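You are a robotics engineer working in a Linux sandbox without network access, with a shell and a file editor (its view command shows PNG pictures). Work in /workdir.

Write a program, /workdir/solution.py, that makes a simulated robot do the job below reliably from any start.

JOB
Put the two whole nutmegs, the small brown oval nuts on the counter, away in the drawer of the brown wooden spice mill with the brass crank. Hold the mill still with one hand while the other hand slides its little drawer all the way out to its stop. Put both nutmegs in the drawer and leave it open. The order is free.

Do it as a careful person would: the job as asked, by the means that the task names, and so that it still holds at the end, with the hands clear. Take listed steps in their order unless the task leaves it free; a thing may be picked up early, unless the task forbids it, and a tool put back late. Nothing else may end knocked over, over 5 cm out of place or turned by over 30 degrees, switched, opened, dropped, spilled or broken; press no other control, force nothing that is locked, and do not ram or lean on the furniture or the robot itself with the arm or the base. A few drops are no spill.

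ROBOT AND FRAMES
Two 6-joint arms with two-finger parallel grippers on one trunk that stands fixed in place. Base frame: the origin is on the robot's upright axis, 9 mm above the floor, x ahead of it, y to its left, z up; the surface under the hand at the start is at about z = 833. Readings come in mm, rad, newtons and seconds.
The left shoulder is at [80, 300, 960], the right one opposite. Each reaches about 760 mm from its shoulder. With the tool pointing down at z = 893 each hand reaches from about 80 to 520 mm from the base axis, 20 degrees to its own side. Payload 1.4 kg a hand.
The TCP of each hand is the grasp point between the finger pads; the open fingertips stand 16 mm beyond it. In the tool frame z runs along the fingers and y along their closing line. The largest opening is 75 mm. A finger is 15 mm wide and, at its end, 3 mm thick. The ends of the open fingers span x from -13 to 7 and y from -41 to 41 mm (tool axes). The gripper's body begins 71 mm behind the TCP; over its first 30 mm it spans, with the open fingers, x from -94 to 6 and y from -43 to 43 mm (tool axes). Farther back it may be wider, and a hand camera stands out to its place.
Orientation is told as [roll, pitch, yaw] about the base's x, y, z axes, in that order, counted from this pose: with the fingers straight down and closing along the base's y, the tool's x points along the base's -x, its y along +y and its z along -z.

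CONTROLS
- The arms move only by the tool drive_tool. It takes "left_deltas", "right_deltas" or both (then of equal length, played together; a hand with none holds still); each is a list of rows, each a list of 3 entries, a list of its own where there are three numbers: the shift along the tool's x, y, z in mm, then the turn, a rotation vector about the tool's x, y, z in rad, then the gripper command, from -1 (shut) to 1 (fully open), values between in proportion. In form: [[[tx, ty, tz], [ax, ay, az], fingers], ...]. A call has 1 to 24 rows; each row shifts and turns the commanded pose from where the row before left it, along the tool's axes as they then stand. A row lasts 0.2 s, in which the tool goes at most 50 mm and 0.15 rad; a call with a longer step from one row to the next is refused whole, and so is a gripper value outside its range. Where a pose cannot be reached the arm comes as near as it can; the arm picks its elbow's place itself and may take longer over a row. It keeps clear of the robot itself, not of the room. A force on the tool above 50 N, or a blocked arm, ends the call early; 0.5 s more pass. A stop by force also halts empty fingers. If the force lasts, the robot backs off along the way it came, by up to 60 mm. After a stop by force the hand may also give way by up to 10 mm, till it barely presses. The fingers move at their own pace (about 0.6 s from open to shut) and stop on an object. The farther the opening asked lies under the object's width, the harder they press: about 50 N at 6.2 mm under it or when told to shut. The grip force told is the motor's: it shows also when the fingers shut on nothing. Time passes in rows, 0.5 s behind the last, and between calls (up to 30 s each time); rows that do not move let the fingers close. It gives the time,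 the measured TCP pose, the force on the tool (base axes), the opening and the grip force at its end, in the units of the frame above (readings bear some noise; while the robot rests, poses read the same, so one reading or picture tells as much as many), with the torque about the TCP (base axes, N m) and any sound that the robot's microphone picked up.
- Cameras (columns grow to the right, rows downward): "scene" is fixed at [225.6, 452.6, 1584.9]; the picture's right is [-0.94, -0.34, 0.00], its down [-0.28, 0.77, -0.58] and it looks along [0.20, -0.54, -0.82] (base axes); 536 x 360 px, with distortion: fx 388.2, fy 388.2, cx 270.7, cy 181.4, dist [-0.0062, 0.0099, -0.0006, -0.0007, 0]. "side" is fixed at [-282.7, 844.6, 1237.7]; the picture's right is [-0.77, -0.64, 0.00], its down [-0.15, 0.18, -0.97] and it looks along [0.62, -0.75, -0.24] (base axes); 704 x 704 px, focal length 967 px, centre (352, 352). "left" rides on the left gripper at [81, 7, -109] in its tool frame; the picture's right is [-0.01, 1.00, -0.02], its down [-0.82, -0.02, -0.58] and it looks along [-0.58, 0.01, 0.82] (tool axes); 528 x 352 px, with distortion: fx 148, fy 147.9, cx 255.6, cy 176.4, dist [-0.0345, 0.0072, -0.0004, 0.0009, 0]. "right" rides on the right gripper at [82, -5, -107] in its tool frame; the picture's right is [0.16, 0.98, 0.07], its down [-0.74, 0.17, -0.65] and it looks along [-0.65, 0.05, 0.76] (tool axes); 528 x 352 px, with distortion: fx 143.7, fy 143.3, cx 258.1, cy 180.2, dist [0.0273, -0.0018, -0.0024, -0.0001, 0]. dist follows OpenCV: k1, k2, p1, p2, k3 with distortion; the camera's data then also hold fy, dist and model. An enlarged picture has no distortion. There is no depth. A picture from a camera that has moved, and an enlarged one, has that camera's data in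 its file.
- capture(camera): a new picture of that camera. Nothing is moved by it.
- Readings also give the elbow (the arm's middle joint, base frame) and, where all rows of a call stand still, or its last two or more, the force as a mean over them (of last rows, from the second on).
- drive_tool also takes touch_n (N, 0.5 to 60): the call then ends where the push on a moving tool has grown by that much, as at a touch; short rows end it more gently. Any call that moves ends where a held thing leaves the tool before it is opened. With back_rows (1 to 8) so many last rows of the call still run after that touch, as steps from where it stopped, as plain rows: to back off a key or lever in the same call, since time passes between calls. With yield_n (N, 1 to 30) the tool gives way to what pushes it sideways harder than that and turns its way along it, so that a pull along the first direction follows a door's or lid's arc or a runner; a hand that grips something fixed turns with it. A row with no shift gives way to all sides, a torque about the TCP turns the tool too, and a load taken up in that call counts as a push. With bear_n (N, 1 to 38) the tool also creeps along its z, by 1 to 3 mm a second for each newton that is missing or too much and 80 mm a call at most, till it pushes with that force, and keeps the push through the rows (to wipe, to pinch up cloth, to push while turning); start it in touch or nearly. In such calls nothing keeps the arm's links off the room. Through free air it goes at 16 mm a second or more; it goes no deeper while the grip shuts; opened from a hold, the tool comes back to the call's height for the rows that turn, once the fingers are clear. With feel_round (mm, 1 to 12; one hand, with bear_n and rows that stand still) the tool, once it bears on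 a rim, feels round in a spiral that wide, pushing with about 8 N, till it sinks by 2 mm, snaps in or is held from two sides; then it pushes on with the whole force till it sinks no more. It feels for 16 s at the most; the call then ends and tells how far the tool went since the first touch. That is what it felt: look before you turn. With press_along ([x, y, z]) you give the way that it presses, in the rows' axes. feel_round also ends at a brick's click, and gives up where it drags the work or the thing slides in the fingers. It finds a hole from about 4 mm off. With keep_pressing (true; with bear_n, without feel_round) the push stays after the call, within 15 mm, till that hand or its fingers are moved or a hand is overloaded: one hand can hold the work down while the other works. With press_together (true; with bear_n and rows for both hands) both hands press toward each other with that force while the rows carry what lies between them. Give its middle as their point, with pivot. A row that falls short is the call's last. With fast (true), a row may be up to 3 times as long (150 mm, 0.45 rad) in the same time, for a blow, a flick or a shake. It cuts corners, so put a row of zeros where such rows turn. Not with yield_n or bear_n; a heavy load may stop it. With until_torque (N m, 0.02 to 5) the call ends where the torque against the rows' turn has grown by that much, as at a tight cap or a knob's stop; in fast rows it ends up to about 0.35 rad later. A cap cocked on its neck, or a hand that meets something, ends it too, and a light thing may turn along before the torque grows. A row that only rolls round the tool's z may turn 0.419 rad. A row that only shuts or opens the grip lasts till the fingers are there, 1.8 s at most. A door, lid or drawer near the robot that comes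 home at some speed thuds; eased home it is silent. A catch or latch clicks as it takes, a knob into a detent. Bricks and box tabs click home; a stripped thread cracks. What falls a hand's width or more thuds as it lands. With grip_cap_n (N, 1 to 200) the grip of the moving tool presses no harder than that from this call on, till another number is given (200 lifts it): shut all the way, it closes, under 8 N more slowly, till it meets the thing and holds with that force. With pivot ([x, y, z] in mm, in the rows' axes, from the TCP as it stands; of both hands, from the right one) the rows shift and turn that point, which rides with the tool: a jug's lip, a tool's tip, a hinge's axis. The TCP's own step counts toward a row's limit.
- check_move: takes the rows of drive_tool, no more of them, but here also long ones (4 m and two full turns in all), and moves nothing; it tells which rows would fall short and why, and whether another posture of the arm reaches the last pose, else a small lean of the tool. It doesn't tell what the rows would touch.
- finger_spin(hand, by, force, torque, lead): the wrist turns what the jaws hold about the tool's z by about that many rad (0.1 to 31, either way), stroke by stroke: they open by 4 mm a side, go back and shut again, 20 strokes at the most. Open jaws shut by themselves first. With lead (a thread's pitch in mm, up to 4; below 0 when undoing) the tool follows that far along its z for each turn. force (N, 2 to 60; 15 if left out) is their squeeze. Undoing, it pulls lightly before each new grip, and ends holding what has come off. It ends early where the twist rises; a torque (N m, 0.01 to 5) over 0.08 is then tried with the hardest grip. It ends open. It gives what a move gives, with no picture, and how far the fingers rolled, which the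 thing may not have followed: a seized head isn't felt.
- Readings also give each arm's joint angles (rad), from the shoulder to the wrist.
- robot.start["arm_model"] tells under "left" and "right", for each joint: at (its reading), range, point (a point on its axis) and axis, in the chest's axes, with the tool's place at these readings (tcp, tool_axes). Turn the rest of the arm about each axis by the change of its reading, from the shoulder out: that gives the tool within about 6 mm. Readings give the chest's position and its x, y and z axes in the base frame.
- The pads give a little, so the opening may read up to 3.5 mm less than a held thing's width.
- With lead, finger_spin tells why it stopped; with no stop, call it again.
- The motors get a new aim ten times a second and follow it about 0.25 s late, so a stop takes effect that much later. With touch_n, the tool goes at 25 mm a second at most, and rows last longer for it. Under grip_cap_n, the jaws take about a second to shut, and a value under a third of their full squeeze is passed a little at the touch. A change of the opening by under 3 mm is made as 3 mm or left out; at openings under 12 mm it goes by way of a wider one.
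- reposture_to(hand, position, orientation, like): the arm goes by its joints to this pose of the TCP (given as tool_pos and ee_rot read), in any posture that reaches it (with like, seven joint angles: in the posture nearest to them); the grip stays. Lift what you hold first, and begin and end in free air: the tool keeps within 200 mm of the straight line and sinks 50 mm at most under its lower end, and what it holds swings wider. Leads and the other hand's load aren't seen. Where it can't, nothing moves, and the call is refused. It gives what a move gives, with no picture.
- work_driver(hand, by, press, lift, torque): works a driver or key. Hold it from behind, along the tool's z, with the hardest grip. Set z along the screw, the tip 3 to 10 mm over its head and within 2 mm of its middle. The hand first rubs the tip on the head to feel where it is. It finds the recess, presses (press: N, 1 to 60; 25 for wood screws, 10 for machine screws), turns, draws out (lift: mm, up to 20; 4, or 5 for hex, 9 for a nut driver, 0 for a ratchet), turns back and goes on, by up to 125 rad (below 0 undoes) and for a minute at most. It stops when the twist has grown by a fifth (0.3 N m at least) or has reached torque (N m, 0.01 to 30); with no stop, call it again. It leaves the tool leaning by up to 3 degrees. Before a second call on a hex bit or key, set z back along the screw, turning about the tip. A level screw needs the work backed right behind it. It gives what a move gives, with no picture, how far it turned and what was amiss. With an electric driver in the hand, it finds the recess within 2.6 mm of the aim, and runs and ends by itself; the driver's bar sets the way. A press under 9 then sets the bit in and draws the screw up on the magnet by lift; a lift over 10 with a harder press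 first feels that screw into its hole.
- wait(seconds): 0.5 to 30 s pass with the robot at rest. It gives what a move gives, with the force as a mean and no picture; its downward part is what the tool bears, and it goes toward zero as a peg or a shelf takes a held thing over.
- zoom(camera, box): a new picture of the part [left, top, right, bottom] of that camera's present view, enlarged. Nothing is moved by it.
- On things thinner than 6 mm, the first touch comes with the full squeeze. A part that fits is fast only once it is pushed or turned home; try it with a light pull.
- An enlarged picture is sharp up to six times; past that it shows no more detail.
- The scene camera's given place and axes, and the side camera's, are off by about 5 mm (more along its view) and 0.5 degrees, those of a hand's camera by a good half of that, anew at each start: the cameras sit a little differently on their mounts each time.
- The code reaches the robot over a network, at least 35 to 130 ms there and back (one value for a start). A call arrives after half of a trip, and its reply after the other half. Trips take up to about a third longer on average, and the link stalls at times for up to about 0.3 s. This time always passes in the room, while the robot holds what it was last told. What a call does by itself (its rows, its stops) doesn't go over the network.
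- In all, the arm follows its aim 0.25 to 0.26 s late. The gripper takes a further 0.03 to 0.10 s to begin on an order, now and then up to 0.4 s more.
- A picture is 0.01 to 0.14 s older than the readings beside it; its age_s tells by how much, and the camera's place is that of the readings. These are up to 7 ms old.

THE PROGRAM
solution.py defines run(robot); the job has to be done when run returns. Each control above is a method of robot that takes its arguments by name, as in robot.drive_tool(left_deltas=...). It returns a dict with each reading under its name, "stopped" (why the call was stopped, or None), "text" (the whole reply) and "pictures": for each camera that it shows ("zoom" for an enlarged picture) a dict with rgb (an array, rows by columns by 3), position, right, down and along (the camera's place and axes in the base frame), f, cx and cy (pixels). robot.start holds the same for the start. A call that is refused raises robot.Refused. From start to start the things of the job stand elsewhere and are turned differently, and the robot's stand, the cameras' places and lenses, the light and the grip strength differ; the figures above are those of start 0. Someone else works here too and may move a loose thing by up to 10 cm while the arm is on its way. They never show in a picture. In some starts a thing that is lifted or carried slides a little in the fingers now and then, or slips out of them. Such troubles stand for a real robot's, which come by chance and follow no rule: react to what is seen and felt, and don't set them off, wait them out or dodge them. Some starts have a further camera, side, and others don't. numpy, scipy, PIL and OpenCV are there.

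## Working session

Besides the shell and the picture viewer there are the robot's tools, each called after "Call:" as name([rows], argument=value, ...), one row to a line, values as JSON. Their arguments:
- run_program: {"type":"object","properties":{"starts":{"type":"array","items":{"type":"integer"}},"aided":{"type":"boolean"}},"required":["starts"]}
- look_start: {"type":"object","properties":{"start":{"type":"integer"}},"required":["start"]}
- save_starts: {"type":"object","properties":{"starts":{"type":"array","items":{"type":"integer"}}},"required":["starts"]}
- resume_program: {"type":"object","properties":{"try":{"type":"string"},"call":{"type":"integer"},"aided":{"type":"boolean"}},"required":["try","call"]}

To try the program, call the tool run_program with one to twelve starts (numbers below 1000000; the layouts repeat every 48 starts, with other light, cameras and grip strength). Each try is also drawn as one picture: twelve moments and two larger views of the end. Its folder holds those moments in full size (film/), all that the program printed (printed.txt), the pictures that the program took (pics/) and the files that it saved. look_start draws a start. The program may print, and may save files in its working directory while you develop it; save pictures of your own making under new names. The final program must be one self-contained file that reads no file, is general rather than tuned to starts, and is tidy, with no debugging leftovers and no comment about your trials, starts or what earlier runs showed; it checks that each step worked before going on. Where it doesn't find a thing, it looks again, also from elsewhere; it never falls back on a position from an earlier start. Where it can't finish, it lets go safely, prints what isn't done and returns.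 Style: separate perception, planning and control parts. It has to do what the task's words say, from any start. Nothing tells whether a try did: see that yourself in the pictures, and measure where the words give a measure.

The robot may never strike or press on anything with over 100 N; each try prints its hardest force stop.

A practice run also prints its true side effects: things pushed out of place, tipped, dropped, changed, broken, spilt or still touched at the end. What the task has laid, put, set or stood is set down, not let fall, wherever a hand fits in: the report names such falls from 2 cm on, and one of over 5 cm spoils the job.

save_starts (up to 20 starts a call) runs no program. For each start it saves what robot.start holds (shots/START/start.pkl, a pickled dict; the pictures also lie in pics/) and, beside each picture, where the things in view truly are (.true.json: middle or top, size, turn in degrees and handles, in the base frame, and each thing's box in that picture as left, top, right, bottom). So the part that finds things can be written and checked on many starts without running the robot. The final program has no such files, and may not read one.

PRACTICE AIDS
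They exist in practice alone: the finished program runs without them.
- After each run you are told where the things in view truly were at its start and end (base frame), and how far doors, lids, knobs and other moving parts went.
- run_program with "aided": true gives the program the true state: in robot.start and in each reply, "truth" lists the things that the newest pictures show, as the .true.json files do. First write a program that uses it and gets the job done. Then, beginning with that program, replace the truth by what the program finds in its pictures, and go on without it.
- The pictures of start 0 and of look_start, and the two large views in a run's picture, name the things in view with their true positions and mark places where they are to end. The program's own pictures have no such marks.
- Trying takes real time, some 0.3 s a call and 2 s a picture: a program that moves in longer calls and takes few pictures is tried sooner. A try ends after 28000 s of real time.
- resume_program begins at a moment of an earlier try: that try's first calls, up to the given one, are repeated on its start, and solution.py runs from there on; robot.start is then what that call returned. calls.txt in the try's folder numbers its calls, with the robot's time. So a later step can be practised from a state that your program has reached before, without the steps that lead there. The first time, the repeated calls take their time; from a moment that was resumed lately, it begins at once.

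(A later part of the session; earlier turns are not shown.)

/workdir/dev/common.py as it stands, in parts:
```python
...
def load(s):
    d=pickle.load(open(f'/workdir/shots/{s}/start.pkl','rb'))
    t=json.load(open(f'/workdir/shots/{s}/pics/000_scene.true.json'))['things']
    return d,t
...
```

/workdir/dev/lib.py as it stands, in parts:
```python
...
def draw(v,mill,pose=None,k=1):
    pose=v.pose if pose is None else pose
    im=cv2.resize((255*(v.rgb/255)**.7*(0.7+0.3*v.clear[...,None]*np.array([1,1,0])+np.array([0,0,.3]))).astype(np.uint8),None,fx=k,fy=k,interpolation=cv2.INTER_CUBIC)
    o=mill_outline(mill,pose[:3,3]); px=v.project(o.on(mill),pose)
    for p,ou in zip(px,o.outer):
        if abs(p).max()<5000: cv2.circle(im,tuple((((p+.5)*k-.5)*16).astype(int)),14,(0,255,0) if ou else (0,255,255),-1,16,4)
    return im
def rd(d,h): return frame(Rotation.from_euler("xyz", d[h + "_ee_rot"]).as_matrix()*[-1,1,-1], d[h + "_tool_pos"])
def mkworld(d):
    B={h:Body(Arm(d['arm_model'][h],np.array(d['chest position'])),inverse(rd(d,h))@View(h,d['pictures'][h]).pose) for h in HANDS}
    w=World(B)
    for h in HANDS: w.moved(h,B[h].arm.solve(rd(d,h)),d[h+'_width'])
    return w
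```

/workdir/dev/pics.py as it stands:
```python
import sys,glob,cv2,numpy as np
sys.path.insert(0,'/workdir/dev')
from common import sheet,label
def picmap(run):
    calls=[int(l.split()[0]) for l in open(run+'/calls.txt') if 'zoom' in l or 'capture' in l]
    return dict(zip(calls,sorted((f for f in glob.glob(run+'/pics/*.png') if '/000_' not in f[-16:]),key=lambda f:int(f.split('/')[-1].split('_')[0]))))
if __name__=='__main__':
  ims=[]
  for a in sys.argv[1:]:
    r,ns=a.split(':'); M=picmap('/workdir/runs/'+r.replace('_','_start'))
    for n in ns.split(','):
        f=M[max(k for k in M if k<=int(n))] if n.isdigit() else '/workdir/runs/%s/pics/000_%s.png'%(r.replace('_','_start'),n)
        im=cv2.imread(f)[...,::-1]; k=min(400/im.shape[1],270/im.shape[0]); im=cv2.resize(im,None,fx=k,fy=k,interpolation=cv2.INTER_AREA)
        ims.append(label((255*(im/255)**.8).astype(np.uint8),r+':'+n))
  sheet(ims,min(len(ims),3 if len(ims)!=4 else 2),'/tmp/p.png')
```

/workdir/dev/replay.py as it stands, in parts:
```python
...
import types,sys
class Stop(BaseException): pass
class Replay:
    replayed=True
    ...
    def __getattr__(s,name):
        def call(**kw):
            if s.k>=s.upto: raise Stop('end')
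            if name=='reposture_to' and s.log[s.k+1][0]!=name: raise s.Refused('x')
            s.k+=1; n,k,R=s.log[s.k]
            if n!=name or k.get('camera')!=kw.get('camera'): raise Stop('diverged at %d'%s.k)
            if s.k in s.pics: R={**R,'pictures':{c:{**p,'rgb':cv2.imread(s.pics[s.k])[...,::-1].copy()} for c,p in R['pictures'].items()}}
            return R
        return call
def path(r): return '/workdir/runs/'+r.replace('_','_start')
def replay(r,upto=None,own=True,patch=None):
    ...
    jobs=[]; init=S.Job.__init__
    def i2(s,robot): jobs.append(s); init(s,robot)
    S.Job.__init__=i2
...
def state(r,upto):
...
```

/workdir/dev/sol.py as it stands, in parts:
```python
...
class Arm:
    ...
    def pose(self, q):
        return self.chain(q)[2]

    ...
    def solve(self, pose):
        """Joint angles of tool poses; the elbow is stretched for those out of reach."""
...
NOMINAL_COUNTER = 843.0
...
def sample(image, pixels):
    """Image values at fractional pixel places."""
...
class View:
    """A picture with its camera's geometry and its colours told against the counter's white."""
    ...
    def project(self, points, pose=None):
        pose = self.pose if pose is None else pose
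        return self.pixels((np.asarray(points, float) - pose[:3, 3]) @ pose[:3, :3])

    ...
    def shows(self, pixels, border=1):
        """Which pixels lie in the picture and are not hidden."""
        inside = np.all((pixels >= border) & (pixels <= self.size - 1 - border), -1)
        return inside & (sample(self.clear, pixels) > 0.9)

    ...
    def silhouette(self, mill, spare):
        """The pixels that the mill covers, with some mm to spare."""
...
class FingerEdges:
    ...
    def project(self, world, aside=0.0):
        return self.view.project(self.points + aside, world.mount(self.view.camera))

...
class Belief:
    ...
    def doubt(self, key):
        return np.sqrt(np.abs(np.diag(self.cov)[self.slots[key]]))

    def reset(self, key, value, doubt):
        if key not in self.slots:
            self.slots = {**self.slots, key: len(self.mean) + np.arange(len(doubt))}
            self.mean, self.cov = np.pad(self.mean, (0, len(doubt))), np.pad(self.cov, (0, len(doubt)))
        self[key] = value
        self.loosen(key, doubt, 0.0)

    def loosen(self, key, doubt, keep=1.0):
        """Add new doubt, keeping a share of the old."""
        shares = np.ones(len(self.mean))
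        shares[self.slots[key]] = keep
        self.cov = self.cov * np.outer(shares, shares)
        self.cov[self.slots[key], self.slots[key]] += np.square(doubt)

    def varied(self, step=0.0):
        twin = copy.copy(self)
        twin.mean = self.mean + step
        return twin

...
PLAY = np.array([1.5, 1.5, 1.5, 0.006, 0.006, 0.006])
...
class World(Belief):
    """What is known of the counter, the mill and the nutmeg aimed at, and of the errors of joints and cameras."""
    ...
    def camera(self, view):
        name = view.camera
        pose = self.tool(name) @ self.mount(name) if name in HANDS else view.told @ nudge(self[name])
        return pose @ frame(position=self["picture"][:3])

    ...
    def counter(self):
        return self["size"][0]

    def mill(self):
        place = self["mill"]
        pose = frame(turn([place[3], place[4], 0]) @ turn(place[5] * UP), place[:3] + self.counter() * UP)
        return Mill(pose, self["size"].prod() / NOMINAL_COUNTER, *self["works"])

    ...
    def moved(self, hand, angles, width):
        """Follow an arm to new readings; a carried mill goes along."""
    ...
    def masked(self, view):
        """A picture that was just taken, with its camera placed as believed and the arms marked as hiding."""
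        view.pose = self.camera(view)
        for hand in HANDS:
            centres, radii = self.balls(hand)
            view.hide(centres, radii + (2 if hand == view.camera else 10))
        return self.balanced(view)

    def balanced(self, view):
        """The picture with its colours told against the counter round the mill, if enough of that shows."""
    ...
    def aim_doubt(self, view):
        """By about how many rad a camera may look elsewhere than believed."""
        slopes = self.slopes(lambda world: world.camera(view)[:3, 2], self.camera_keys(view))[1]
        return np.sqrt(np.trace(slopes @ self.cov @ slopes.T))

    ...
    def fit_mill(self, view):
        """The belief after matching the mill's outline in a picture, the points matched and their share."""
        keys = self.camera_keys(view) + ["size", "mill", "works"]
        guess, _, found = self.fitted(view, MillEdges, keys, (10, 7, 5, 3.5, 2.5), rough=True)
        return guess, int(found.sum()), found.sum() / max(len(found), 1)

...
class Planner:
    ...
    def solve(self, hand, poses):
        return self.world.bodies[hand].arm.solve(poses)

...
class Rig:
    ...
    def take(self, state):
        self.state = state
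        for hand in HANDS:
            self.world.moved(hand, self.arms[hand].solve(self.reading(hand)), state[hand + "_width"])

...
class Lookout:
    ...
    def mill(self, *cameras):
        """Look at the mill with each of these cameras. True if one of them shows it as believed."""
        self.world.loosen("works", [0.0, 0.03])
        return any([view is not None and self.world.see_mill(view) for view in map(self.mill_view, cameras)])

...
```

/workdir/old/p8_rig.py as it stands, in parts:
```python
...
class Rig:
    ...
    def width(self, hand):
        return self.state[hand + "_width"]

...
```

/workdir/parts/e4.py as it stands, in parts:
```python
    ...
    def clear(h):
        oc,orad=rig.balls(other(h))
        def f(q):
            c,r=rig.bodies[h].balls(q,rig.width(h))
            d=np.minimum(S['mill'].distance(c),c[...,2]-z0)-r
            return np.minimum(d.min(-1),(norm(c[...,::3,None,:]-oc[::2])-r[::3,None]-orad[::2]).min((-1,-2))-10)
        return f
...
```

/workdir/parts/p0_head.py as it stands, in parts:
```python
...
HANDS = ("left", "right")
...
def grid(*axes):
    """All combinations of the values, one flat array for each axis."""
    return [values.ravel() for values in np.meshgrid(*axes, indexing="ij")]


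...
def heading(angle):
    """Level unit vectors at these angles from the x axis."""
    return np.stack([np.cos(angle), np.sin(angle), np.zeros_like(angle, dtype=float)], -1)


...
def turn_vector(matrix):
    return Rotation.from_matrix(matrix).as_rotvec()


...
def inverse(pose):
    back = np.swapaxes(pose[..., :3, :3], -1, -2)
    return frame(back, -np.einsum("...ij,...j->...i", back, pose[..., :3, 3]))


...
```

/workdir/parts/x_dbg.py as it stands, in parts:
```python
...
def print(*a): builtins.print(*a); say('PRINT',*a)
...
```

```bash
cd /workdir && cat parts/p4_world.py | sed -n 1,300p
```

```text
class Belief:
    """A joint Gaussian estimate of named groups of numbers."""

    def __init__(self):
        self.mean, self.cov, self.slots = np.zeros(0), np.zeros((0, 0)), {}

    def __getitem__(self, key):
        return self.mean[self.slots[key]]

    def __setitem__(self, key, value):
        self.mean[self.slots[key]] = value

    def doubt(self, key):
        return np.sqrt(np.abs(np.diag(self.cov)[self.slots[key]]))

    def reset(self, key, value, doubt):
        if key not in self.slots:
            self.slots = {**self.slots, key: len(self.mean) + np.arange(len(doubt))}
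            self.mean, self.cov = np.pad(self.mean, (0, len(doubt))), np.pad(self.cov, (0, len(doubt)))
        self[key] = value
        self.loosen(key, doubt, 0.0)

    def loosen(self, key, doubt, keep=1.0):
        """Add new doubt, keeping a share of the old."""
        shares = np.ones(len(self.mean))
        shares[self.slots[key]] = keep
        self.cov = self.cov * np.outer(shares, shares)
        self.cov[self.slots[key], self.slots[key]] += np.square(doubt)

    def varied(self, step=0.0):
        twin = copy.copy(self)
        twin.mean = self.mean + step
        return twin

    def adopt(self, twin):
        self.mean, self.cov, self.slots = twin.mean, twin.cov, twin.slots

    def slopes(self, measure, keys):
        """A measure's values and their derivatives by all numbers; only those under the keys can matter."""
        values = measure(self)
        slopes = np.zeros(values.shape + self.mean.shape)
        for k in np.concatenate([self.slots[key] for key in keys]):
            if self.cov[k, k] > 0:
                slopes[..., k] = (measure(self.varied(1e-5 * np.eye(len(self.mean))[k])) - values) / 1e-5
        return values, slopes

    def informed(self, guess, measure, keys, weight, tolerance):
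        """The belief once it is known that a measure, linearised at a guess, is about zero; large misses count less."""
        misses, slopes = guess.slopes(measure, keys)
        result = guess.varied()
        for _ in range(5):
            left = misses + slopes @ (result.mean - guess.mean)
            weighted = slopes.T * weight / (1 + (left / tolerance) ** 2) ** 2
            cov = np.linalg.solve(np.eye(len(self.mean)) + self.cov @ weighted @ slopes, self.cov)
            result.mean = self.mean - cov @ weighted @ (misses + slopes @ (self.mean - guess.mean))
        result.cov = (cov + cov.T) / 2
        return result


PLAY = np.array([1.5, 1.5, 1.5, 0.006, 0.006, 0.006])
LOADED_PLAY = 3 * PLAY
PICTURE = np.array([0.4, 0.4, 0.8, 0.3])


def quality(fit):
    _, count, share = fit
    return count * share


class World(Belief):
    """What is known of the counter, the mill and the nutmeg aimed at, and of the errors of joints and cameras."""

    def __init__(self, bodies):
        super().__init__()
        self.bodies = bodies
        self.angles, self.width, self.carrier = {}, {}, None
        for hand in HANDS:
            self.reset((hand, "joints"), 0.0, np.radians([1.0, 1.2, 1.2, 2.6, 2.6, 2.6]))
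            self.reset((hand, "play"), 0.0, PLAY)
            self.reset(hand, 0.0, [2.5, 2.5, 3.5, 0.005, 0.005, 0.005])
        for camera in ("scene", "side"):
            self.reset(camera, 0.0, [5.0, 5.0, 9.0, 0.009, 0.009, 0.009])
        self.reset("picture", 0.0, PICTURE)
        self.reset("size", [0.0, 1.0], [35.0, 0.02])
        self.reset("mill", 0.0, np.zeros(6))
        self.reset("works", 0.0, [1.0, 0.06])
        self.reset("nutmeg", 0.0, np.zeros(3))

    def joints(self, hand):
        return self.angles[hand] + self[hand, "joints"]

    def tool(self, hand):
        return self.bodies[hand].arm.pose(self.joints(hand)) @ nudge(self[hand, "play"])

    def mount(self, hand):
        return self.bodies[hand].camera @ nudge(self[hand])

    def camera(self, view):
        name = view.camera
        pose = self.tool(name) @ self.mount(name) if name in HANDS else view.told @ nudge(self[name])
        return pose @ frame(position=self["picture"][:3])

    def balls(self, hand):
        return self.bodies[hand].balls(self.bodies[hand].arm.solve(self.tool(hand)), self.width[hand])

    def counter(self):
        return self["size"][0]

    def mill(self):
        place = self["mill"]
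        pose = frame(turn([place[3], place[4], 0]) @ turn(place[5] * UP), place[:3] + self.counter() * UP)
        return Mill(pose, self["size"].prod() / NOMINAL_COUNTER, *self["works"])

    def nutmeg(self):
        return self["nutmeg"] + self.counter() * UP

    def put_mill(self, pose):
        lean = np.cross(UP, pose[:3, 2])
        self["mill"] = [*(pose[:3, 3] - self.counter() * UP), *lean[:2], bearing(turn(-lean) @ pose[:3, 0])]

    def moved(self, hand, angles, width):
        """Follow an arm to new readings; a carried mill goes along."""
        way = norm(angles - self.angles.get(hand, angles))
        grip = inverse(self.tool(hand)) @ self.mill().pose if hand == self.carrier else None
        self.angles, self.width = {**self.angles, hand: angles}, {**self.width, hand: width}
        keep = np.exp(-way / (0.7 if grip is None else 3.0))
        self[hand, "play"] *= keep
        self.loosen((hand, "play"), (PLAY if grip is None else LOADED_PLAY) * np.sqrt(1 - keep ** 2), keep)
        if grip is not None:
            self.put_mill(self.tool(hand) @ grip)
            self.loosen("mill", np.sqrt(way) * np.array([6, 6, 6, 0.035, 0.035, 0.035]))

    def lifted(self, hand):
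        self.carrier = hand
        self.loosen((hand, "play"), LOADED_PLAY)

    def landed(self, doubt):
        """The carried mill stands on the counter again, so many mm from where it is believed to."""
        self.reset((self.carrier, "play"), 0.0, PLAY)
        self.reset("mill", self["mill"] * [1, 1, 0, 0, 0, 1], [doubt, doubt, 0, 0, 0, doubt / 100])
        self.carrier = None

    def jolted(self, doubt):
        """The mill may have been pushed by some mm."""
        free = float(self.carrier is not None)
        self.loosen("mill", doubt * np.array([1, 1, 0.8 * free, 0.007 * free, 0.007 * free, 0.009]))

    def masked(self, view):
        """A picture that was just taken, with its camera placed as believed and the arms marked as hiding."""
        view.pose = self.camera(view)
        for hand in HANDS:
            centres, radii = self.balls(hand)
            view.hide(centres, radii + (2 if hand == view.camera else 10))
        return self.balanced(view)

    def balanced(self, view):
        """The picture with its colours told against the counter round the mill, if enough of that shows."""
        if self.counter() and not self.carrier:
            radius, angle = grid(np.arange(110, 330, 20), np.arange(0, 2 * np.pi, 0.1))
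            around = view.project(self.mill().pose[:3, 3] + radius[:, None] * heading(angle))
            if view.shows(around).sum() > 100:
                view.balance(sample(view.rgb, around[view.shows(around)]))
        return view

    @staticmethod
    def camera_keys(view):
        name = view.camera
        return [name, "picture"] + ([(name, "joints"), (name, "play")] if name in HANDS else [])

    def aim_doubt(self, view):
        """By about how many rad a camera may look elsewhere than believed."""
        slopes = self.slopes(lambda world: world.camera(view)[:3, 2], self.camera_keys(view))[1]
        return np.sqrt(np.trace(slopes @ self.cov @ slopes.T))

    def rough_guess(self, view, keys):
        """The variation, along the three most doubtful ways, that lays the mill's outline best over the picture."""
        outline = mill_outline(self.mill(), self.camera(view)[:3, 3], 6.0)
        places = view.project(outline.on(self.mill()), self.camera(view))
        outline = outline.keep(outline.outer & np.all(np.abs(places / view.size - 0.5) < 0.55, -1))
        if len(outline.points) < 8:
            return self
        sides = np.array([-3.0, 4.5])[:, None, None] * outline.normals
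        pixels, slopes = self.slopes(lambda w: view.project(outline.on(w.mill(), sides), w.camera(view)), keys)
        flat = slopes[0].reshape(-1, len(self.mean))
        spread, ways = np.linalg.eigh(flat @ self.cov @ flat.T)
        amounts = np.stack(grid(*(np.linspace(-3, 3, count) for count in (7, 15, 21))), -1)
        steps = amounts @ (self.cov @ flat.T @ ways[:, -3:] / np.sqrt(spread[-3:])).T
        inner, outer = np.moveaxis(pixels[..., None] + slopes @ steps.T, -1, 1)
        return self.varied(steps[np.argmax(contrast(view, inner, outer, view.brown) - 0.004 * norm(amounts) ** 2)])

    def fitted(self, view, kind, keys, reaches, rough=False):
        """The belief after matching edges of a kind in a picture, the edges, and which of them agree with it."""
        prior = self.varied()
        prior.reset("picture", 0.0, PICTURE)
        guess = prior.rough_guess(view, keys) if rough else prior
        for reach in reaches:
            edges = kind(view, guess, reach)
            guess = prior.informed(guess, edges.misses, keys, edges.merit * 0.4 * min(4 / reach, 1), 0.4 * reach)
        return guess, edges, (np.abs(edges.misses(guess)) < 1.3) & (edges.merit > 0.08)

    def fit_mill(self, view):
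        """The belief after matching the mill's outline in a picture, the points matched and their share."""
        keys = self.camera_keys(view) + ["size", "mill", "works"]
        guess, _, found = self.fitted(view, MillEdges, keys, (10, 7, 5, 3.5, 2.5), rough=True)
        return guess, int(found.sum()), found.sum() / max(len(found), 1)

    def see_mill(self, view):
        """Take in a picture of the mill, which may have been pushed a little, and tell how well it fits; 0 if not."""
        guess, count, share = self.fit_mill(view)
        if share < 0.72:
            pushed = self.varied()
            pushed.jolted(13.0)
            second = pushed.fit_mill(view)
            if second[1] > 1.2 * count + 8 and second[2] > 0.6:
                guess, count, share = second
        good = count >= 25 and share > 0.45
        if good:
            self.adopt(guess)
        view.pose = self.camera(view)
        return good * count * share

    def agreement(self, view, slide):
        """How well a picture agrees with the drawer being so far out; outlines that run together count as one."""
        twin = self.varied()
        twin["works"] = [slide, self.mill().crank]
        edges, eye = MillEdges(view, twin, 3.0), self.mill().local(self.camera(view)[:3, 3])
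        seen = unit(edges.outline.points - eye) * norm(eye - KNOB)
        crowd = ramp(cdist(seen, seen), 4, 0).sum(1)
        return np.sum(((np.abs(edges.misses(twin)) < 1.8) * ramp(edges.merit, 0.05, 0.4) - 0.5) / crowd)

    def see_drawer(self, views):
        """Read afresh, from all these pictures together, how far the drawer is out."""
        self.loosen("works", [3.0, 0.03])
        views = [view for view in views if self.see_mill(view)]
        slides = np.linspace(0, TRAVEL, 23)
        new = np.abs(slides - np.clip(self.mill().slide, 0, TRAVEL)) > 3
        best = np.argmax([sum(self.agreement(view, slide) for view in views) for slide in slides] - 4 * new)
        if new[best]:
            self.reset("works", [slides[best], self.mill().crank], [2.0, 0.06])
            for view in views:
                self.see_mill(view)

    def see_nutmeg(self, view, pixel):
        """Take in where a picture shows the nutmeg aimed at."""
        def misses(world):
            return (view.project(world.nutmeg(), world.camera(view)) - pixel) / noise

        noise = 0.7 * np.hypot(view.focal[0] / norm(self.nutmeg() - view.pose[:3, 3]), 0.7)
        self.reset("picture", 0.0, PICTURE)
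        guess = self
        for _ in range(3):
            guess = self.informed(guess, misses, self.camera_keys(view) + ["size", "nutmeg"], np.ones(2), 1e3)
        self.adopt(guess)
        view.pose = self.camera(view)

    def feel_counter(self, hand):
        """Take in that a hand rests on the counter."""
        centres, radii = self.bodies[hand].hand(self.width[hand])

        def misses(world):
            return np.min(apply(world.tool(hand), centres)[:, 2] - radii, keepdims=True) - world.counter()

        self.adopt(self.informed(self, misses, [(hand, "joints"), (hand, "play"), "size"], np.ones(1), 1e3))

    def supposing(self, mill, eye):
        """The belief if the mill stood about here as seen from a place."""
        twin = self.varied()
        if not self.counter():
            twin["size"] = [mill.pose[2, 3], 1.0]
        twin.reset("mill", [*mill.pose[:2, 3], 0, 0, 0, bearing(mill.pose[:3, 0])], [12, 12, 0, 0, 0, 0.15])
        sight = mill.pose[:3, 3] - eye
        link = np.eye(len(self.mean))
        link[self.slots["mill"][:2], self.slots["size"][0]] = sight[:2] / sight[2]
        twin.cov = link @ twin.cov @ link.T
        return twin

    def fit_guess(self, view, mill):
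        """The best match in a picture of a roughly placed mill, whichever of its sides is the front."""
        fits = []
        for _ in range(3):
            fits += [self.supposing(one, view.pose[:3, 3]).fit_mill(view) for one in mill.facings()]
            mill = max(fits, key=quality)[0].mill()
        return max(fits, key=quality)

    def see_front(self, views):
        """Settle, from all these pictures together, which side of the mill has the drawer."""
        twins = [self.varied() for _ in range(4)]
        for twin, mill in zip(twins, self.mill().facings()):
            twin.put_mill(mill.pose)
        self.adopt(max(twins, key=lambda twin: sum(quality(twin.fit_mill(view)) for view in views)))

    def see_fingers(self, view):
        """Learn from the fingers in a hand camera's picture how that camera sits."""
        guess, edges, found = self.fitted(view, FingerEdges, [view.camera, "picture"], (10, 7, 4, 2.5))
        good = np.mean(found & (edges.merit > 0.3)) > 0.7
        if good:
            self.adopt(guess)
        return good
```

```bash
cd /workdir && python - <<'EOF'
import pickle
L=pickle.load(open('/workdir/runs/026_start379/log.pkl','rb'))
last=None
for k,(n,kw,R) in enumerate(L):
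    T=R.get('truth',[]); T=T['things'] if isinstance(T,dict) else T
    N=[o['centre'] for o in T if o['name']=='nutmeg']
    if k>238 and len(N)==2 and N!=last: print(k,N,[o['centre'] for o in T if o['name']=='spice mill drawer' and 'centre' in o][:1]); last=N
EOF
python dev/pics.py 026_383:220,308,364
```

```text
239 [[55.0, 818.0, 1017.0], [292.0, 474.0, 980.0]] [[288.0, 465.0, 980.0]]
240 [[263.0, 478.0, 1065.0], [292.0, 474.0, 980.0]] [[288.0, 465.0, 980.0]]
241 [[289.0, 450.0, 1057.0], [292.0, 474.0, 980.0]] [[288.0, 465.0, 980.0]]
243 [[291.0, 449.0, 1055.0], [292.0, 474.0, 980.0]] [[288.0, 465.0, 980.0]]
245 [[295.0, 450.0, 1023.0], [292.0, 474.0, 980.0]] [[288.0, 465.0, 980.0]]
247 [[299.0, 455.0, 992.0], [293.0, 474.0, 980.0]] [[288.0, 465.0, 980.0]]
248 [[299.0, 455.0, 992.0], [292.0, 474.0, 980.0]] [[288.0, 465.0, 980.0]]
249 [[303.0, 446.0, 981.0], [287.0, 481.0, 980.0]] [[288.0, 465.0, 980.0]]
250 [[307.0, 449.0, 980.0], [287.0, 481.0, 980.0]] [[288.0, 465.0, 980.0]]
264 [[303.0, 446.0, 980.0], [287.0, 481.0, 980.0]] [[288.0, 465.0, 980.0]]
266 [[308.0, 449.0, 980.0], [287.0, 481.0, 980.0]] [[289.0, 465.0, 980.0]]
267 [[311.0, 449.0, 1003.0], [290.0, 480.0, 1003.0]] [[291.0, 464.0, 1003.0]]
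271 [[308.0, 449.0, 1004.0], [288.0, 481.0, 1005.0]] [[289.0, 465.0, 1005.0]]
275 [[325.0, 485.0, 1005.0], [315.0, 521.0, 1006.0]] [[311.0, 506.0, 1005.0]]
276 [[325.0, 487.0, 1005.0], [314.0, 523.0, 1005.0]] [[311.0, 507.0, 1005.0]]
277 [[345.0, 538.0, 1006.0], [350.0, 575.0, 1006.0]] [[343.0, 561.0, 1006.0]]
278 [[343.0, 538.0, 1005.0], [348.0, 575.0, 1006.0]] [[340.0, 561.0, 1006.0]]
279 [[369.0, 585.0, 1006.0], [383.0, 620.0, 1007.0]] [[373.0, 608.0, 1007.0]]
280 [[369.0, 585.0, 1004.0], [383.0, 620.0, 1004.0]] [[372.0, 608.0, 1004.0]]
284 [[369.0, 588.0, 983.0], [384.0, 623.0, 983.0]] [[373.0, 611.0, 983.0]]
285 [[370.0, 589.0, 987.0], [384.0, 624.0, 988.0]] [[374.0, 612.0, 988.0]]
286 [[370.0, 589.0, 980.0], [385.0, 624.0, 980.0]] [[374.0, 612.0, 980.0]]
287 [[374.0, 585.0, 980.0], [382.0, 621.0, 980.0]] [[372.0, 609.0, 980.0]]
288 [[373.0, 585.0, 980.0], [382.0, 621.0, 980.0]] [[371.0, 609.0, 980.0]]
```

View /tmp/p.png

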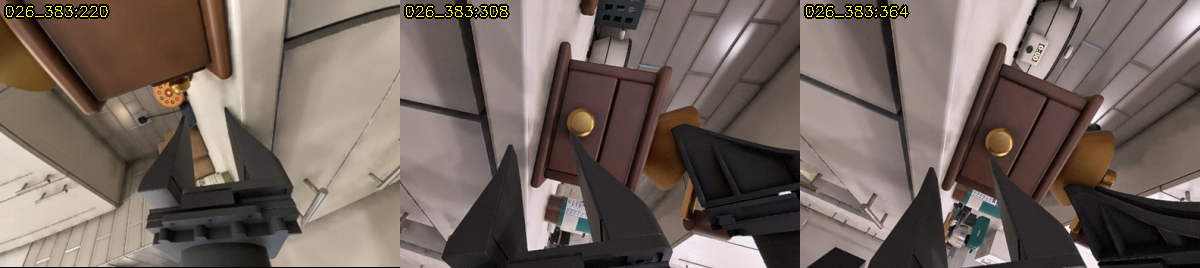

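```bash
cd /workdir && sed -n 1,175p parts/p3_view.py; grep -n "#308 \|#364 \|#320 " runs/026_start383/out.txt | grep see_mill | cut -c1-100
```

```text
# ----------------------------------------------------------------------------------------------
# Perception
# ----------------------------------------------------------------------------------------------

def sample(image, pixels):
    """Image values at fractional pixel places."""
    places = np.asarray(pixels, np.float32).reshape(-1, 2)
    rows = np.zeros((-(-max(len(places), 1) // 512) * 512, 2), np.float32)
    rows[:len(places)] = np.clip(places, -9, 9999)
    values = cv2.remap(image, rows.reshape(-1, 512, 2), None, cv2.INTER_LINEAR, borderMode=cv2.BORDER_REPLICATE)
    return values.reshape((-1,) + image.shape[2:])[:len(places)].reshape(pixels.shape[:-1] + image.shape[2:])


class View:
    """A picture with its camera's geometry and its colours told against the counter's white."""

    def __init__(self, camera, picture):
        self.camera = camera
        axes = np.array([picture["right"], picture["down"], picture["along"]]).T
        self.told = self.pose = frame(Rotation.from_matrix(axes).as_matrix(), picture["position"])
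        self.focal = np.array([picture["f"], picture.get("fy", picture["f"])])
        self.middle = np.array([picture["cx"], picture["cy"]]) - 0.5
        self.dist = np.array(picture.get("dist", np.zeros(5)), float)
        self.rgb = cv2.GaussianBlur(np.asarray(picture["rgb"], np.float32), (0, 0), 0.7)
        self.size = np.array(self.rgb.shape[1::-1])
        self.clear = np.ones(self.rgb.shape[:2], np.float32)
        self.balance(self.rgb[::3, ::3].reshape(-1, 3))

    def balance(self, dots):
        """Take the lighter ones of these colours for white."""
        dim, bright = np.percentile(dots.min(1), [68, 93])
        white = np.median(dots[(dots.min(1) >= dim) & (dots.min(1) <= bright)], 0)
        self.tone = ((self.rgb + 3) / (white + 3)).astype(np.float32)
        red, green, blue = np.moveaxis(np.log(self.tone), -1, 0)
        self.brown = ramp(red - blue, 0.2, 0.42) * ramp(red - green, 0.04, 0.16) * ramp(red - green, 0.95, 0.7)
        self.wood = self.brown * ramp(red - green, 0.14, 0.27) * ramp(green, -0.5, -0.85)
        self.black = ramp(red, -0.8, -1.3) * ramp(red - blue, 0.35, 0.15)

    def pixels(self, local):
        """Pixels of points given in the camera's axes."""
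        flat = local[..., :2] / np.maximum(local[..., 2:], 1e-3)
        x, y = np.moveaxis(np.clip(flat, -2.5, 2.5), -1, 0)
        k1, k2, p1, p2, k3 = self.dist
        r2 = np.minimum(x * x + y * y, 1.2 * np.sum((self.size / 2 / self.focal) ** 2))
        bent = flat * (1 + r2 * (k1 + r2 * (k2 + r2 * k3)))[..., None]
        bent += np.stack([2 * p1 * x * y + p2 * (r2 + 2 * x * x), p1 * (r2 + 2 * y * y) + 2 * p2 * x * y], -1)
        return self.middle + self.focal * bent

    def project(self, points, pose=None):
        pose = self.pose if pose is None else pose
        return self.pixels((np.asarray(points, float) - pose[:3, 3]) @ pose[:3, :3])

    def rays(self, pixels):
        """Unit directions, in the camera's axes, in which these pixels look."""
        local = np.concatenate([(pixels - self.middle) / self.focal, np.ones(pixels.shape[:-1] + (1,))], -1)
        for _ in range(12):
            local[..., :2] += 0.8 * (pixels - self.pixels(local)) / self.focal
        return unit(local)

    def meet(self, pixels, height):
        """Where the rays of these pixels meet a level plane."""
        rays = self.rays(pixels) @ self.pose[:3, :3].T
        return self.pose[:3, 3] + rays * (height - self.pose[2, 3]) / np.minimum(rays[..., 2:], -1e-3)

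    def shows(self, pixels, border=1):
        """Which pixels lie in the picture and are not hidden."""
        inside = np.all((pixels >= border) & (pixels <= self.size - 1 - border), -1)
        return inside & (sample(self.clear, pixels) > 0.9)

    def hide(self, centres, radii):
        """Mark what these balls cover as hidden."""
        circle = heading(np.arange(14) * np.pi / 7)
        for centre, radius in zip(apply(inverse(self.pose), centres), radii):
            if norm(centre) > 1.05 * radius and centre[2] > 0:
                axes = tool_frame(centre, centre, [0.6, 0.8, 0])
                rim = apply(axes, circle * radius / np.sqrt(1 - (radius / norm(centre)) ** 2))
                rim[:, 2] = np.maximum(rim[:, 2], 0.1 * norm(rim))
                cv2.fillPoly(self.clear, [np.round(self.pixels(rim)).astype(np.int32)], 0.0)

    def silhouette(self, mill, spare):
        """The pixels that the mill covers, with some mm to spare."""
        mask = np.zeros(self.clear.shape, np.uint8)
        for name, part in MILL.items():
            spread = (part.edge + spare) * np.vstack([np.eye(3), -np.eye(3)])
            corners = (apply(mill.seat(name), part.corners())[:, None] + spread).reshape(-1, 3)
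            local = apply(inverse(self.pose), mill.world(corners))
            local = local[local[:, 2] > 0.1 * norm(local)]
            if len(local) > 2:
                cv2.fillPoly(mask, [cv2.convexHull(np.round(self.pixels(local)).astype(np.int32))], 1)
        return mask > 0


@dataclass
class Outline:
    """Visible outline points of the mill's parts, in the axes of the mill that they were made for."""
    mill: Mill
    points: np.ndarray
    normals: np.ndarray
    names: np.ndarray
    outer: np.ndarray

    def keep(self, which):
        return Outline(self.mill, self.points[which], self.normals[which], self.names[which], self.outer[which])

    def on(self, mill, aside=0.0):
        """The points in the base frame, on a mill that has changed a little."""
        slid = np.outer(np.isin(self.names, DRAWER), [mill.slide - self.mill.slide, 0, 0])
        swung = np.isin(self.names, CRANK)[:, None] * (mill.crank - self.mill.crank) * np.cross(UP, self.points)
        return mill.world(self.points + slid + swung + aside)


def mill_outline(mill, eye, spacing=4.0):
    """The mill's outline against the room, and that of brass against wood, as seen from a place."""
    eye = mill.local(eye)
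    points, normals, names, fans = [], [], [], {}
    for name, part in MILL.items():
        corners = apply(mill.seat(name), part.corners())
        centre = corners.mean(0)
        rays = (corners - eye) @ tool_frame(eye, centre - eye, [0.31, 0.17, -0.93])[:3, :3]
        flat = rays[:, :2] / np.maximum(rays[:, 2:], 1.0)
        ring = corners[cv2.convexHull(flat.astype(np.float32), returnPoints=False)[:, 0]]
        sides = np.roll(ring, -1, 0) - ring
        outward = unit(np.cross(sides, ring - eye))
        outward *= np.sign(np.sum(outward * (ring - centre), -1))[:, None]
        ends = np.cumsum(norm(sides))
        along = np.arange(spacing / 2, ends[-1], spacing)
        k = np.searchsorted(ends, along)
        points.append(ring[k] + sides[k] - unit(sides[k]) * (ends[k] - along)[:, None] + part.edge * outward[k])
        normals.append(outward[k])
        names += [name] * len(k)
        fans[name] = outward, centre, norm(corners - centre).max() + part.edge
    points, normals, names = np.concatenate(points), np.concatenate(normals), np.array(names)
    rays = points + 1.5 * normals - eye
    seen, outer, on_wood = np.ones(len(points), bool), np.ones(len(points), bool), np.zeros(len(points), bool)
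    for name, (outward, centre, radius) in fans.items():
        part, to_part = MILL[name], inverse(mill.seat(name))
        k = np.flatnonzero(((rays @ outward.T).max(1) < part.edge + 0.5) & (names != name))
        way = unit(rays[k])
        ranges = (way @ (centre - eye))[:, None] + np.linspace(-radius, radius, 25)
        depth = part.distance(apply(to_part, eye + ranges[..., None] * way[:, None]))
        nearest = ranges[np.arange(len(k)), np.maximum(depth, 0).argmin(1)]
        seen[k] &= (nearest > norm(rays[k])) & (part.distance(apply(to_part, points[k])) > 1.0)
        outer[k] = False
        on_wood[k] |= name in WOOD
    return Outline(mill, points, normals, names, outer).keep(seen & (outer | (on_wood != np.isin(names, WOOD))))


def find_edges(view, pixels, across, span, shade):
    """Across each outline pixel, the likeliest edge with the shade on its inner side, and its merit."""
    steps = np.arange(-np.ceil(span.max(initial=2)) - 4, np.ceil(span.max(initial=2)) + 5)
    line = pixels[:, None] + steps[:, None] * across[:, None]
    band = line + np.array([-1.2, 0, 1.2])[:, None, None, None] * (across[:, ::-1] * [1, -1])[:, None]
    slope = norm(np.gradient(sample(view.tone, band).mean(0), axis=1))
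    shaded = ndimage.uniform_filter1d(sample(shade, band).mean(0), 3, axis=1)
    merit = np.tanh(slope / 0.09) * np.roll(shaded, 2, 1) * (1 - 0.7 * np.roll(shaded, -3, 1))
    merit *= (slope >= np.roll(slope, 1, 1)) & (slope >= np.roll(slope, -1, 1)) & (np.abs(steps) <= span[:, None])
    merit *= view.shows(line)
    rows = np.arange(len(pixels))
    best = np.clip((merit * np.exp(-(steps / span[:, None]) ** 2)).argmax(1), 1, len(steps) - 2)
    before, peak, after = (slope[rows, best + k] for k in (-1, 0, 1))
    offset = steps[best] + np.clip((after - before) / np.maximum(4 * peak - 2 * before - 2 * after, 1e-6), -0.5, 0.5)
    return pixels + offset[:, None] * across, merit[rows, best]


class MillEdges:
    """The edges in a picture that belong to the mill's outline where it is believed to be."""

    def __init__(self, view, world, reach):
        self.view = view
        mill, pose = world.mill(), world.camera(view)
        outline = mill_outline(mill, pose[:3, 3])
        self.outline = outline = outline.keep(view.shows(view.project(outline.on(mill), pose), 3))
        tangents = unit(np.cross(outline.normals, outline.points - mill.local(pose[:3, 3])))
434:   #308 see_mill -> left NO 34/0.28 51/0.39  
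455:   #320 see_mill -> left NO 31/0.25 47/0.36  
520:   #364 see_mill -> left NO 28/0.20 36/0.24  
```

```bash
cd /workdir/dev && cat > t_fit.py <<'EOF'
from lib import *
from replay import replay
import sol as keep
ims=[]
r,ns=sys.argv[1].split(':'); ns=[int(n) for n in ns.split(',')]
f='/tmp/fit_%s_%s.pkl'%(r,'_'.join(map(str,ns)))
if not os.path.exists(f):
    got=[]
    def patch(S):
        g=S.World.see_mill
        def h(s,v):
            if len(S.SPY.log)-1 in ns: got.append(pickle.dumps((len(S.SPY.log)-1,s,v)))
            return g(s,v)
        S.World.see_mill=h
    replay(r,max(ns),patch=patch); pickle.dump(got,open(f,'wb')); sys.modules['sol']=keep
for b in pickle.load(open(f,'rb')):
    n,w,v=pickle.loads(b); w.balanced(v)
    g,c,s=w.fit_mill(v)
    white=np.median((v.rgb+3)/v.tone,(0,1))-3
    print(n,c,round(s,2),'white',white,'cam over counter',v.pose[2,3]-w.counter())
    a=draw(v,w.mill(),w.camera(v)); b=cv2.cvtColor((255*v.brown).astype(np.uint8),cv2.COLOR_GRAY2RGB)
    ims.append(cv2.resize(np.vstack([a,b]),(420,560)))
cv2.imwrite('/tmp/p.png',np.hstack(ims)[...,::-1])
EOF
python t_fit.py 026_383:220,308,364 | grep -v Setback
```

```text
diverged at 197Traceback (most recent call last):
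  File "/workdir/dev/t_fit.py", line 23, in <module>
    cv2.imwrite('/tmp/p.png',np.hstack(ims)[...,::-1])
                             ~~~~~~~~~^^^^^
    return _nx.concatenate(arrs, 1, dtype=dtype, casting=casting)
           ~~~~~~~~~~~~~~~^^^^^^^^^^^^^^^^^^^^^^^^^^^^^^^^^^^^^^^
ValueError: need at least one array to concatenate
```

View /tmp/p.png

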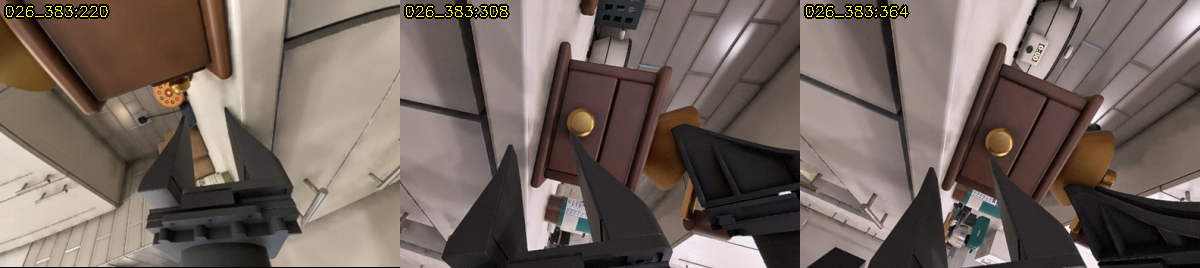

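```bash
cd /workdir/dev && python - <<'EOF'
s=open('replay.py').read()
s=s.replace("""            s.k+=1; n,k,R=s.log[s.k]
""","""            if name=='drive_tool' and s.log[s.k+1][0]!=name: return [R for n,_,R in s.log[:s.k+1] if n=='drive_tool'][-1]
            while name!='drive_tool' and s.log[s.k+1][0]=='drive_tool': s.k+=1; JOBS[-1].rig.take(s.log[s.k][2])
            s.k+=1; n,k,R=s.log[s.k]
""").replace("class Stop(","JOBS=[]\nclass Stop(").replace("jobs.append(s);","jobs.append(s); JOBS.append(s);")
open('replay.py','w').write(s)
EOF
rm /tmp/fit_026*; python t_fit.py 026_383:220,308,364 | grep -v Setback
```

```text
diverged at 209Traceback (most recent call last):
  File "/workdir/dev/t_fit.py", line 23, in <module>
    cv2.imwrite('/tmp/p.png',np.hstack(ims)[...,::-1])
                             ~~~~~~~~~^^^^^
    return _nx.concatenate(arrs, 1, dtype=dtype, casting=casting)
           ~~~~~~~~~~~~~~~^^^^^^^^^^^^^^^^^^^^^^^^^^^^^^^^^^^^^^^
ValueError: need at least one array to concatenate
```

```bash
cd /workdir/dev && rm -f /tmp/fit_026*; cat > scene.py <<'EOF'
from lib import *
from pics import picmap
from replay import path
_c={}
def things(R):
    T=R.get('truth',[]); return T['things'] if isinstance(T,dict) else T
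def at(r,n):
    "a world (true mill, uncalibrated arms) and the view of call n of an aided try"
    if r not in _c: _c.clear(); _c[r]=pickle.load(open(path(r)+'/log.pkl','rb')),picmap(path(r))
    L,pm=_c[r]; d=L[0][2]; w=mkworld(d)
    S=[R for _,_,R in L[:n+1] if 'left_tool_pos' in R][-1]
    for h in HANDS: w.moved(h,w.bodies[h].arm.solve(rd(S,h)),S[h+'_width'])
    T=[o for _,_,R in L[:n+1] for o in things(R)]
    m=[o for o in T if o['name']=='spice mill'][-1]; m0=[o for o in T if o['name']=='spice mill'][0]
    s=m['size'][2]/142.2; z=m0['foot_top_z'][0]
    w.reset('size',[z,s*NOMINAL_COUNTER/z],[3,.005])
    w.reset('mill',[*m['centre'][:2],m['foot_top_z'][0]-z,0,0,np.radians(m['yaw']-90)],[3,3,0,0,0,.03])
    dr=[o['now'] for o in T if o['name']=='spice mill drawer' and 'now' in o][-1]
    w['works']=[dr/s,0]
    (c,p),=L[n][2]['pictures'].items()
    return w,w.masked(View(L[n][1]['camera'],{**p,'rgb':cv2.imread(pm[n])[...,::-1].copy()}))
EOF
cat > t_fit.py <<'EOF'
from scene import *
ims=[]
for a in sys.argv[1:]:
  r,ns=a.split(':')
  for n in map(int,ns.split(',')):
    w,v=at(r,n); g,c,s=w.fit_mill(v)
    white=np.median((v.rgb+3)/v.tone,(0,1))-3
    sil=v.silhouette(g.mill(),-1)&(v.clear>0)
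    print(n,c,round(s,2),'white',white,'mill',np.median(v.rgb[sil],0),'log',np.log(np.median(v.tone[sil],0)),'cam over counter',round(v.pose[2,3]-w.counter()))
    a=draw(v,g.mill(),g.camera(v)); b=cv2.cvtColor((255*v.brown).astype(np.uint8),cv2.COLOR_GRAY2RGB)
    ims.append(cv2.resize(np.vstack([a,b]),(400,534)))
cv2.imwrite('/tmp/p.png',np.hstack(ims)[...,::-1])
EOF
python t_fit.py 026_383:220,308,364
```

```text
220 66 0.94 white [215.8  202.02 183.51] mill [79.79 48.32 30.76] log [-0.97 -1.38 -1.71] cam over counter 36
308 152 0.94 white [194.21 176.89 175.7 ] mill [62.46 40.77 37.37] log [-1.1  -1.41 -1.49] cam over counter 36
364 144 0.92 white [121.35 108.05 103.37] mill [65.99 41.6  34.02] log [-0.59 -0.91 -1.06] cam over counter 20
```

View /tmp/p.png

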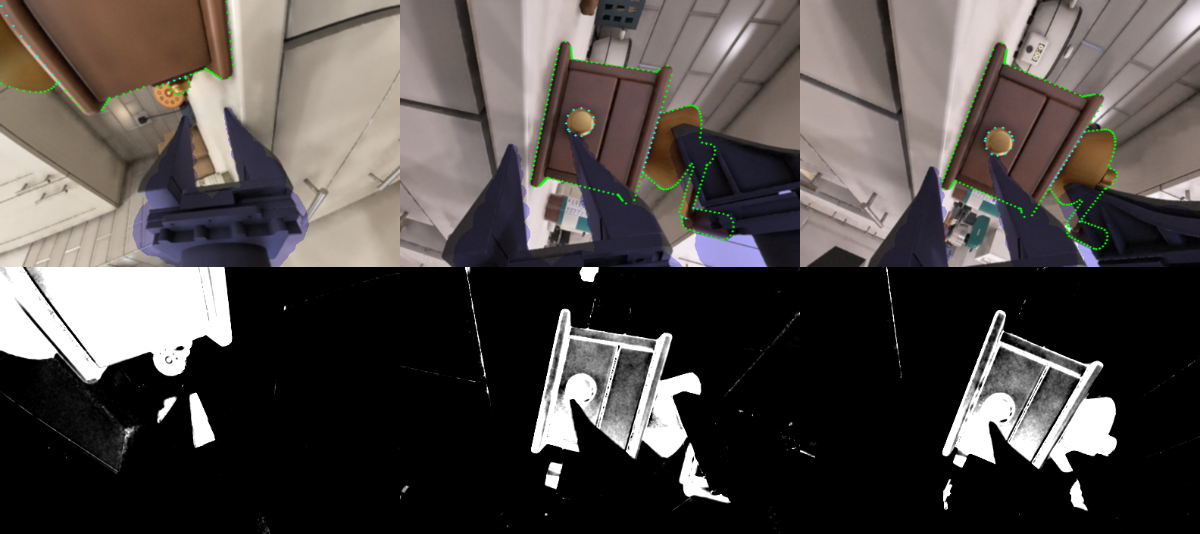

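```bash
cd /workdir/dev && cat > /tmp/t.py <<'EOF'
import sys; sys.path.insert(0,'/workdir/dev')
from scene import *
for n in (220,232,308,320,364):
    w,v=at('026_383',n); g,c,s=w.fit_mill(v)
    d=inverse(w.camera(v))@g.camera(v)
    v.clear[:]=1; g.masked(v); _,c2,s2=g.fit_mill(v)
    white=np.median((v.rgb+3)/v.tone,(0,1))-3
    radius, angle = grid(np.arange(110, 330, 20), np.arange(0, 2 * np.pi, 0.1))
    px=v.project(g.mill().pose[:3, 3] + radius[:, None] * heading(angle)); px=px[v.shows(px)]
    print(n,c,round(s,2),'cam corr',d[:3,3],np.degrees(turn_vector(d[:3,:3])),'| rebalanced',c2,round(s2,2),white,len(px),'on mill',sample(v.silhouette(g.mill(),1).astype(np.float32),px).mean().round(2))
EOF
python /tmp/t.py
```

```text
220 66 0.94 cam corr [-6.02  5.26 -9.76] [ 1.7   0.   -1.76] | rebalanced 65 0.93 [216.67 201.8  183.94] 225 on mill 0.39
232 63 0.91 cam corr [-6.42  5.27 -9.68] [ 1.7   0.01 -1.84] | rebalanced 63 0.9 [214.1  200.24 182.75] 223 on mill 0.4
308 152 0.94 cam corr [ 0.45 10.64  2.07] [-0.8   1.58  0.65] | rebalanced 147 0.94 [208.52 191.39 190.39] 330 on mill 0.44
320 152 0.94 cam corr [ 0.23 10.69  2.51] [-0.85  1.61  0.65] | rebalanced 151 0.96 [213.01 195.   194.47] 330 on mill 0.44
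364 144 0.92 cam corr [1.56 5.12 4.43] [-2.07  0.82  1.09] | rebalanced 144 0.95 [212.54 194.92 193.37] 278 on mill 0.58
```

```bash
cd /workdir/dev && python - <<'EOF'
s=open('replay.py').read()
s=s.replace("if n!=name or k.get('camera')!=kw.get('camera'): raise Stop('diverged at %d'%s.k)","if (n!=name and 'camera' not in k) or k.get('camera')!=kw.get('camera'): raise Stop('diverged at %d: %s %s for %s %s'%(s.k,name,kw.get('camera'),n,k.get('camera')))")
s=s.replace("""            return R
        return call""","""            if 'camera' in k: (p,)=R['pictures'].values(); R={**R,'pictures':{'zoom' if name=='zoom' else k['camera']:p}}
            return R
        return call""")
open('replay.py','w').write(s)
EOF
cat > t_grab.py <<'EOF'
from lib import *
from replay import replay
r,ns=sys.argv[1].split(':'); ns=[int(n) for n in ns.split(',')]
def patch(S):
    g=S.World.see_mill
    def h(s,v):
        if S.SPY.r.k in ns: pickle.dump((s,v),open('/tmp/fit_%s_%d.pkl'%(r,S.SPY.r.k),'wb'))
        return g(s,v)
    S.World.see_mill=h
replay(r,max(ns)+1,patch=patch)
EOF
python t_grab.py 026_383:220,232,308,364 | cut -c1-80; ls /tmp/fit_*; diff <(grep "see_mill" /tmp/out.txt | cut -c1-60) <(grep see_mill ../runs/026_start383/out.txt| cut -c1-60) | head -8
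```

```text
Setback: stopped in row 8 (right hand): the held thing left the tool; the comman
Setback: stopped in row 7 (right hand): the held thing left the tool; the comman
Setback: the right arm was held up on its way.
diverged at 209: wait None for zoom right
2,4c2,4
<  #13 see_mill -> side ok 267/0.93 z0 tilt0 slide -0.0 ERR [5
<  #15 see_mill -> left ok 214/0.92 z0 tilt0 slide 0.0 ERR [ 6
<  #17 see_mill -> right ok 68/0.79 z0 tilt0 slide -0.0 ERR [6
---
>  #13 see_mill -> side ok 268/0.93 z0 tilt0 slide -0.0 ERR [5
>  #15 see_mill -> left ok 213/0.92 z0 tilt0 slide 0.0 ERR [ 6
>  #17 see_mill -> right ok 67/0.78 z0 tilt0 slide 0.0 ERR [6.ls: cannot access '/tmp/fit_*': No such file or directory
```

```bash
cd /workdir/dev && cat > /tmp/t.py <<'EOF'
import sys; sys.path.insert(0,'/workdir/dev')
from scene import *
from replay import state
import scene
job=state('026_383',207); W=job.world
print('left joints',np.degrees(W['left','joints']),np.degrees(W.doubt(('left','joints'))),'mount',W['left'],W.doubt('left'))
ims=[]
for n in (220,308,364):
    w,v=at('026_383',n); g,c,s=w.fit_mill(v)
    X=W.varied()
    for h in HANDS: X.moved(h,w.angles[h],w.width[h])
    X.reset('mill',w['mill']+[-1,1.5,0,0,0,0],[2,2,0,0,0,.02])
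    v.clear[:]=1; X.masked(v); white=np.median((v.rgb+3)/v.tone,(0,1))-3
    G,c2,s2=X.fit_mill(v)
    rel=lambda w: inverse(w.mill().pose)@w.camera(v)
    d=inverse(rel(X))@rel(g)
    print(n,c,round(s,2),'run-like',c2,round(s2,2),white,'cam err',d[:3,3],np.degrees(turn_vector(d[:3,:3])),'aim doubt',np.degrees(X.aim_doubt(v)).round(1),'h',rel(X)[2,3].round(),rel(g)[2,3].round())
    for k in (3,6):
        Y=X.varied(); Y.loosen(('left','play'),k*PLAY); print('   play',k,Y.fit_mill(v)[1:])
    ims.append(cv2.resize(np.vstack([draw(v,X.mill(),X.camera(v)),draw(v,G.mill(),G.camera(v))]),(400,534)))
cv2.imwrite('/tmp/p.png',np.hstack(ims)[...,::-1])
EOF
python /tmp/t.py | grep -v Setback
```

```text
diverged at 209: wait None for zoom right
left joints [-0.1 -2.6  0.1 -0.9 -0.2 -1.2] [0.4 0.6 0.7 0.6 0.4 0.5] mount [ 1.3  1.1  0.8 -0.   0.  -0. ] [0.7 0.7 1.  0.  0.  0. ]
220 66 0.94 run-like 28 0.43 [203.  189.8 170. ] cam err [ 21.   -4.1 -12.4] [1.6 1.5 1.8] aim doubt 0.7 h 65.0 45.0
   play 3 (65, np.float64(0.9285714285714286))
   play 6 (65, np.float64(0.9285714285714286))
308 152 0.94 run-like 36 0.3 [181.9 165.1 160.7] cam err [-21.8  10.1   2.6] [ 0.9 -2.  -0.2] aim doubt 0.7 h 58.0 39.0
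   play 3 (112, np.float64(0.9491525423728814))
   play 6 (114, np.float64(0.95))
364 144 0.92 run-like 22 0.16 [195.6 177.7 174.2] cam err [-22.7  -0.3   1.2] [-0.3 -1.7 -0.6] aim doubt 0.6 h 44.0 24.0
   play 3 (125, np.float64(0.946969696969697))
   play 6 (124, np.float64(0.9393939393939394))
```

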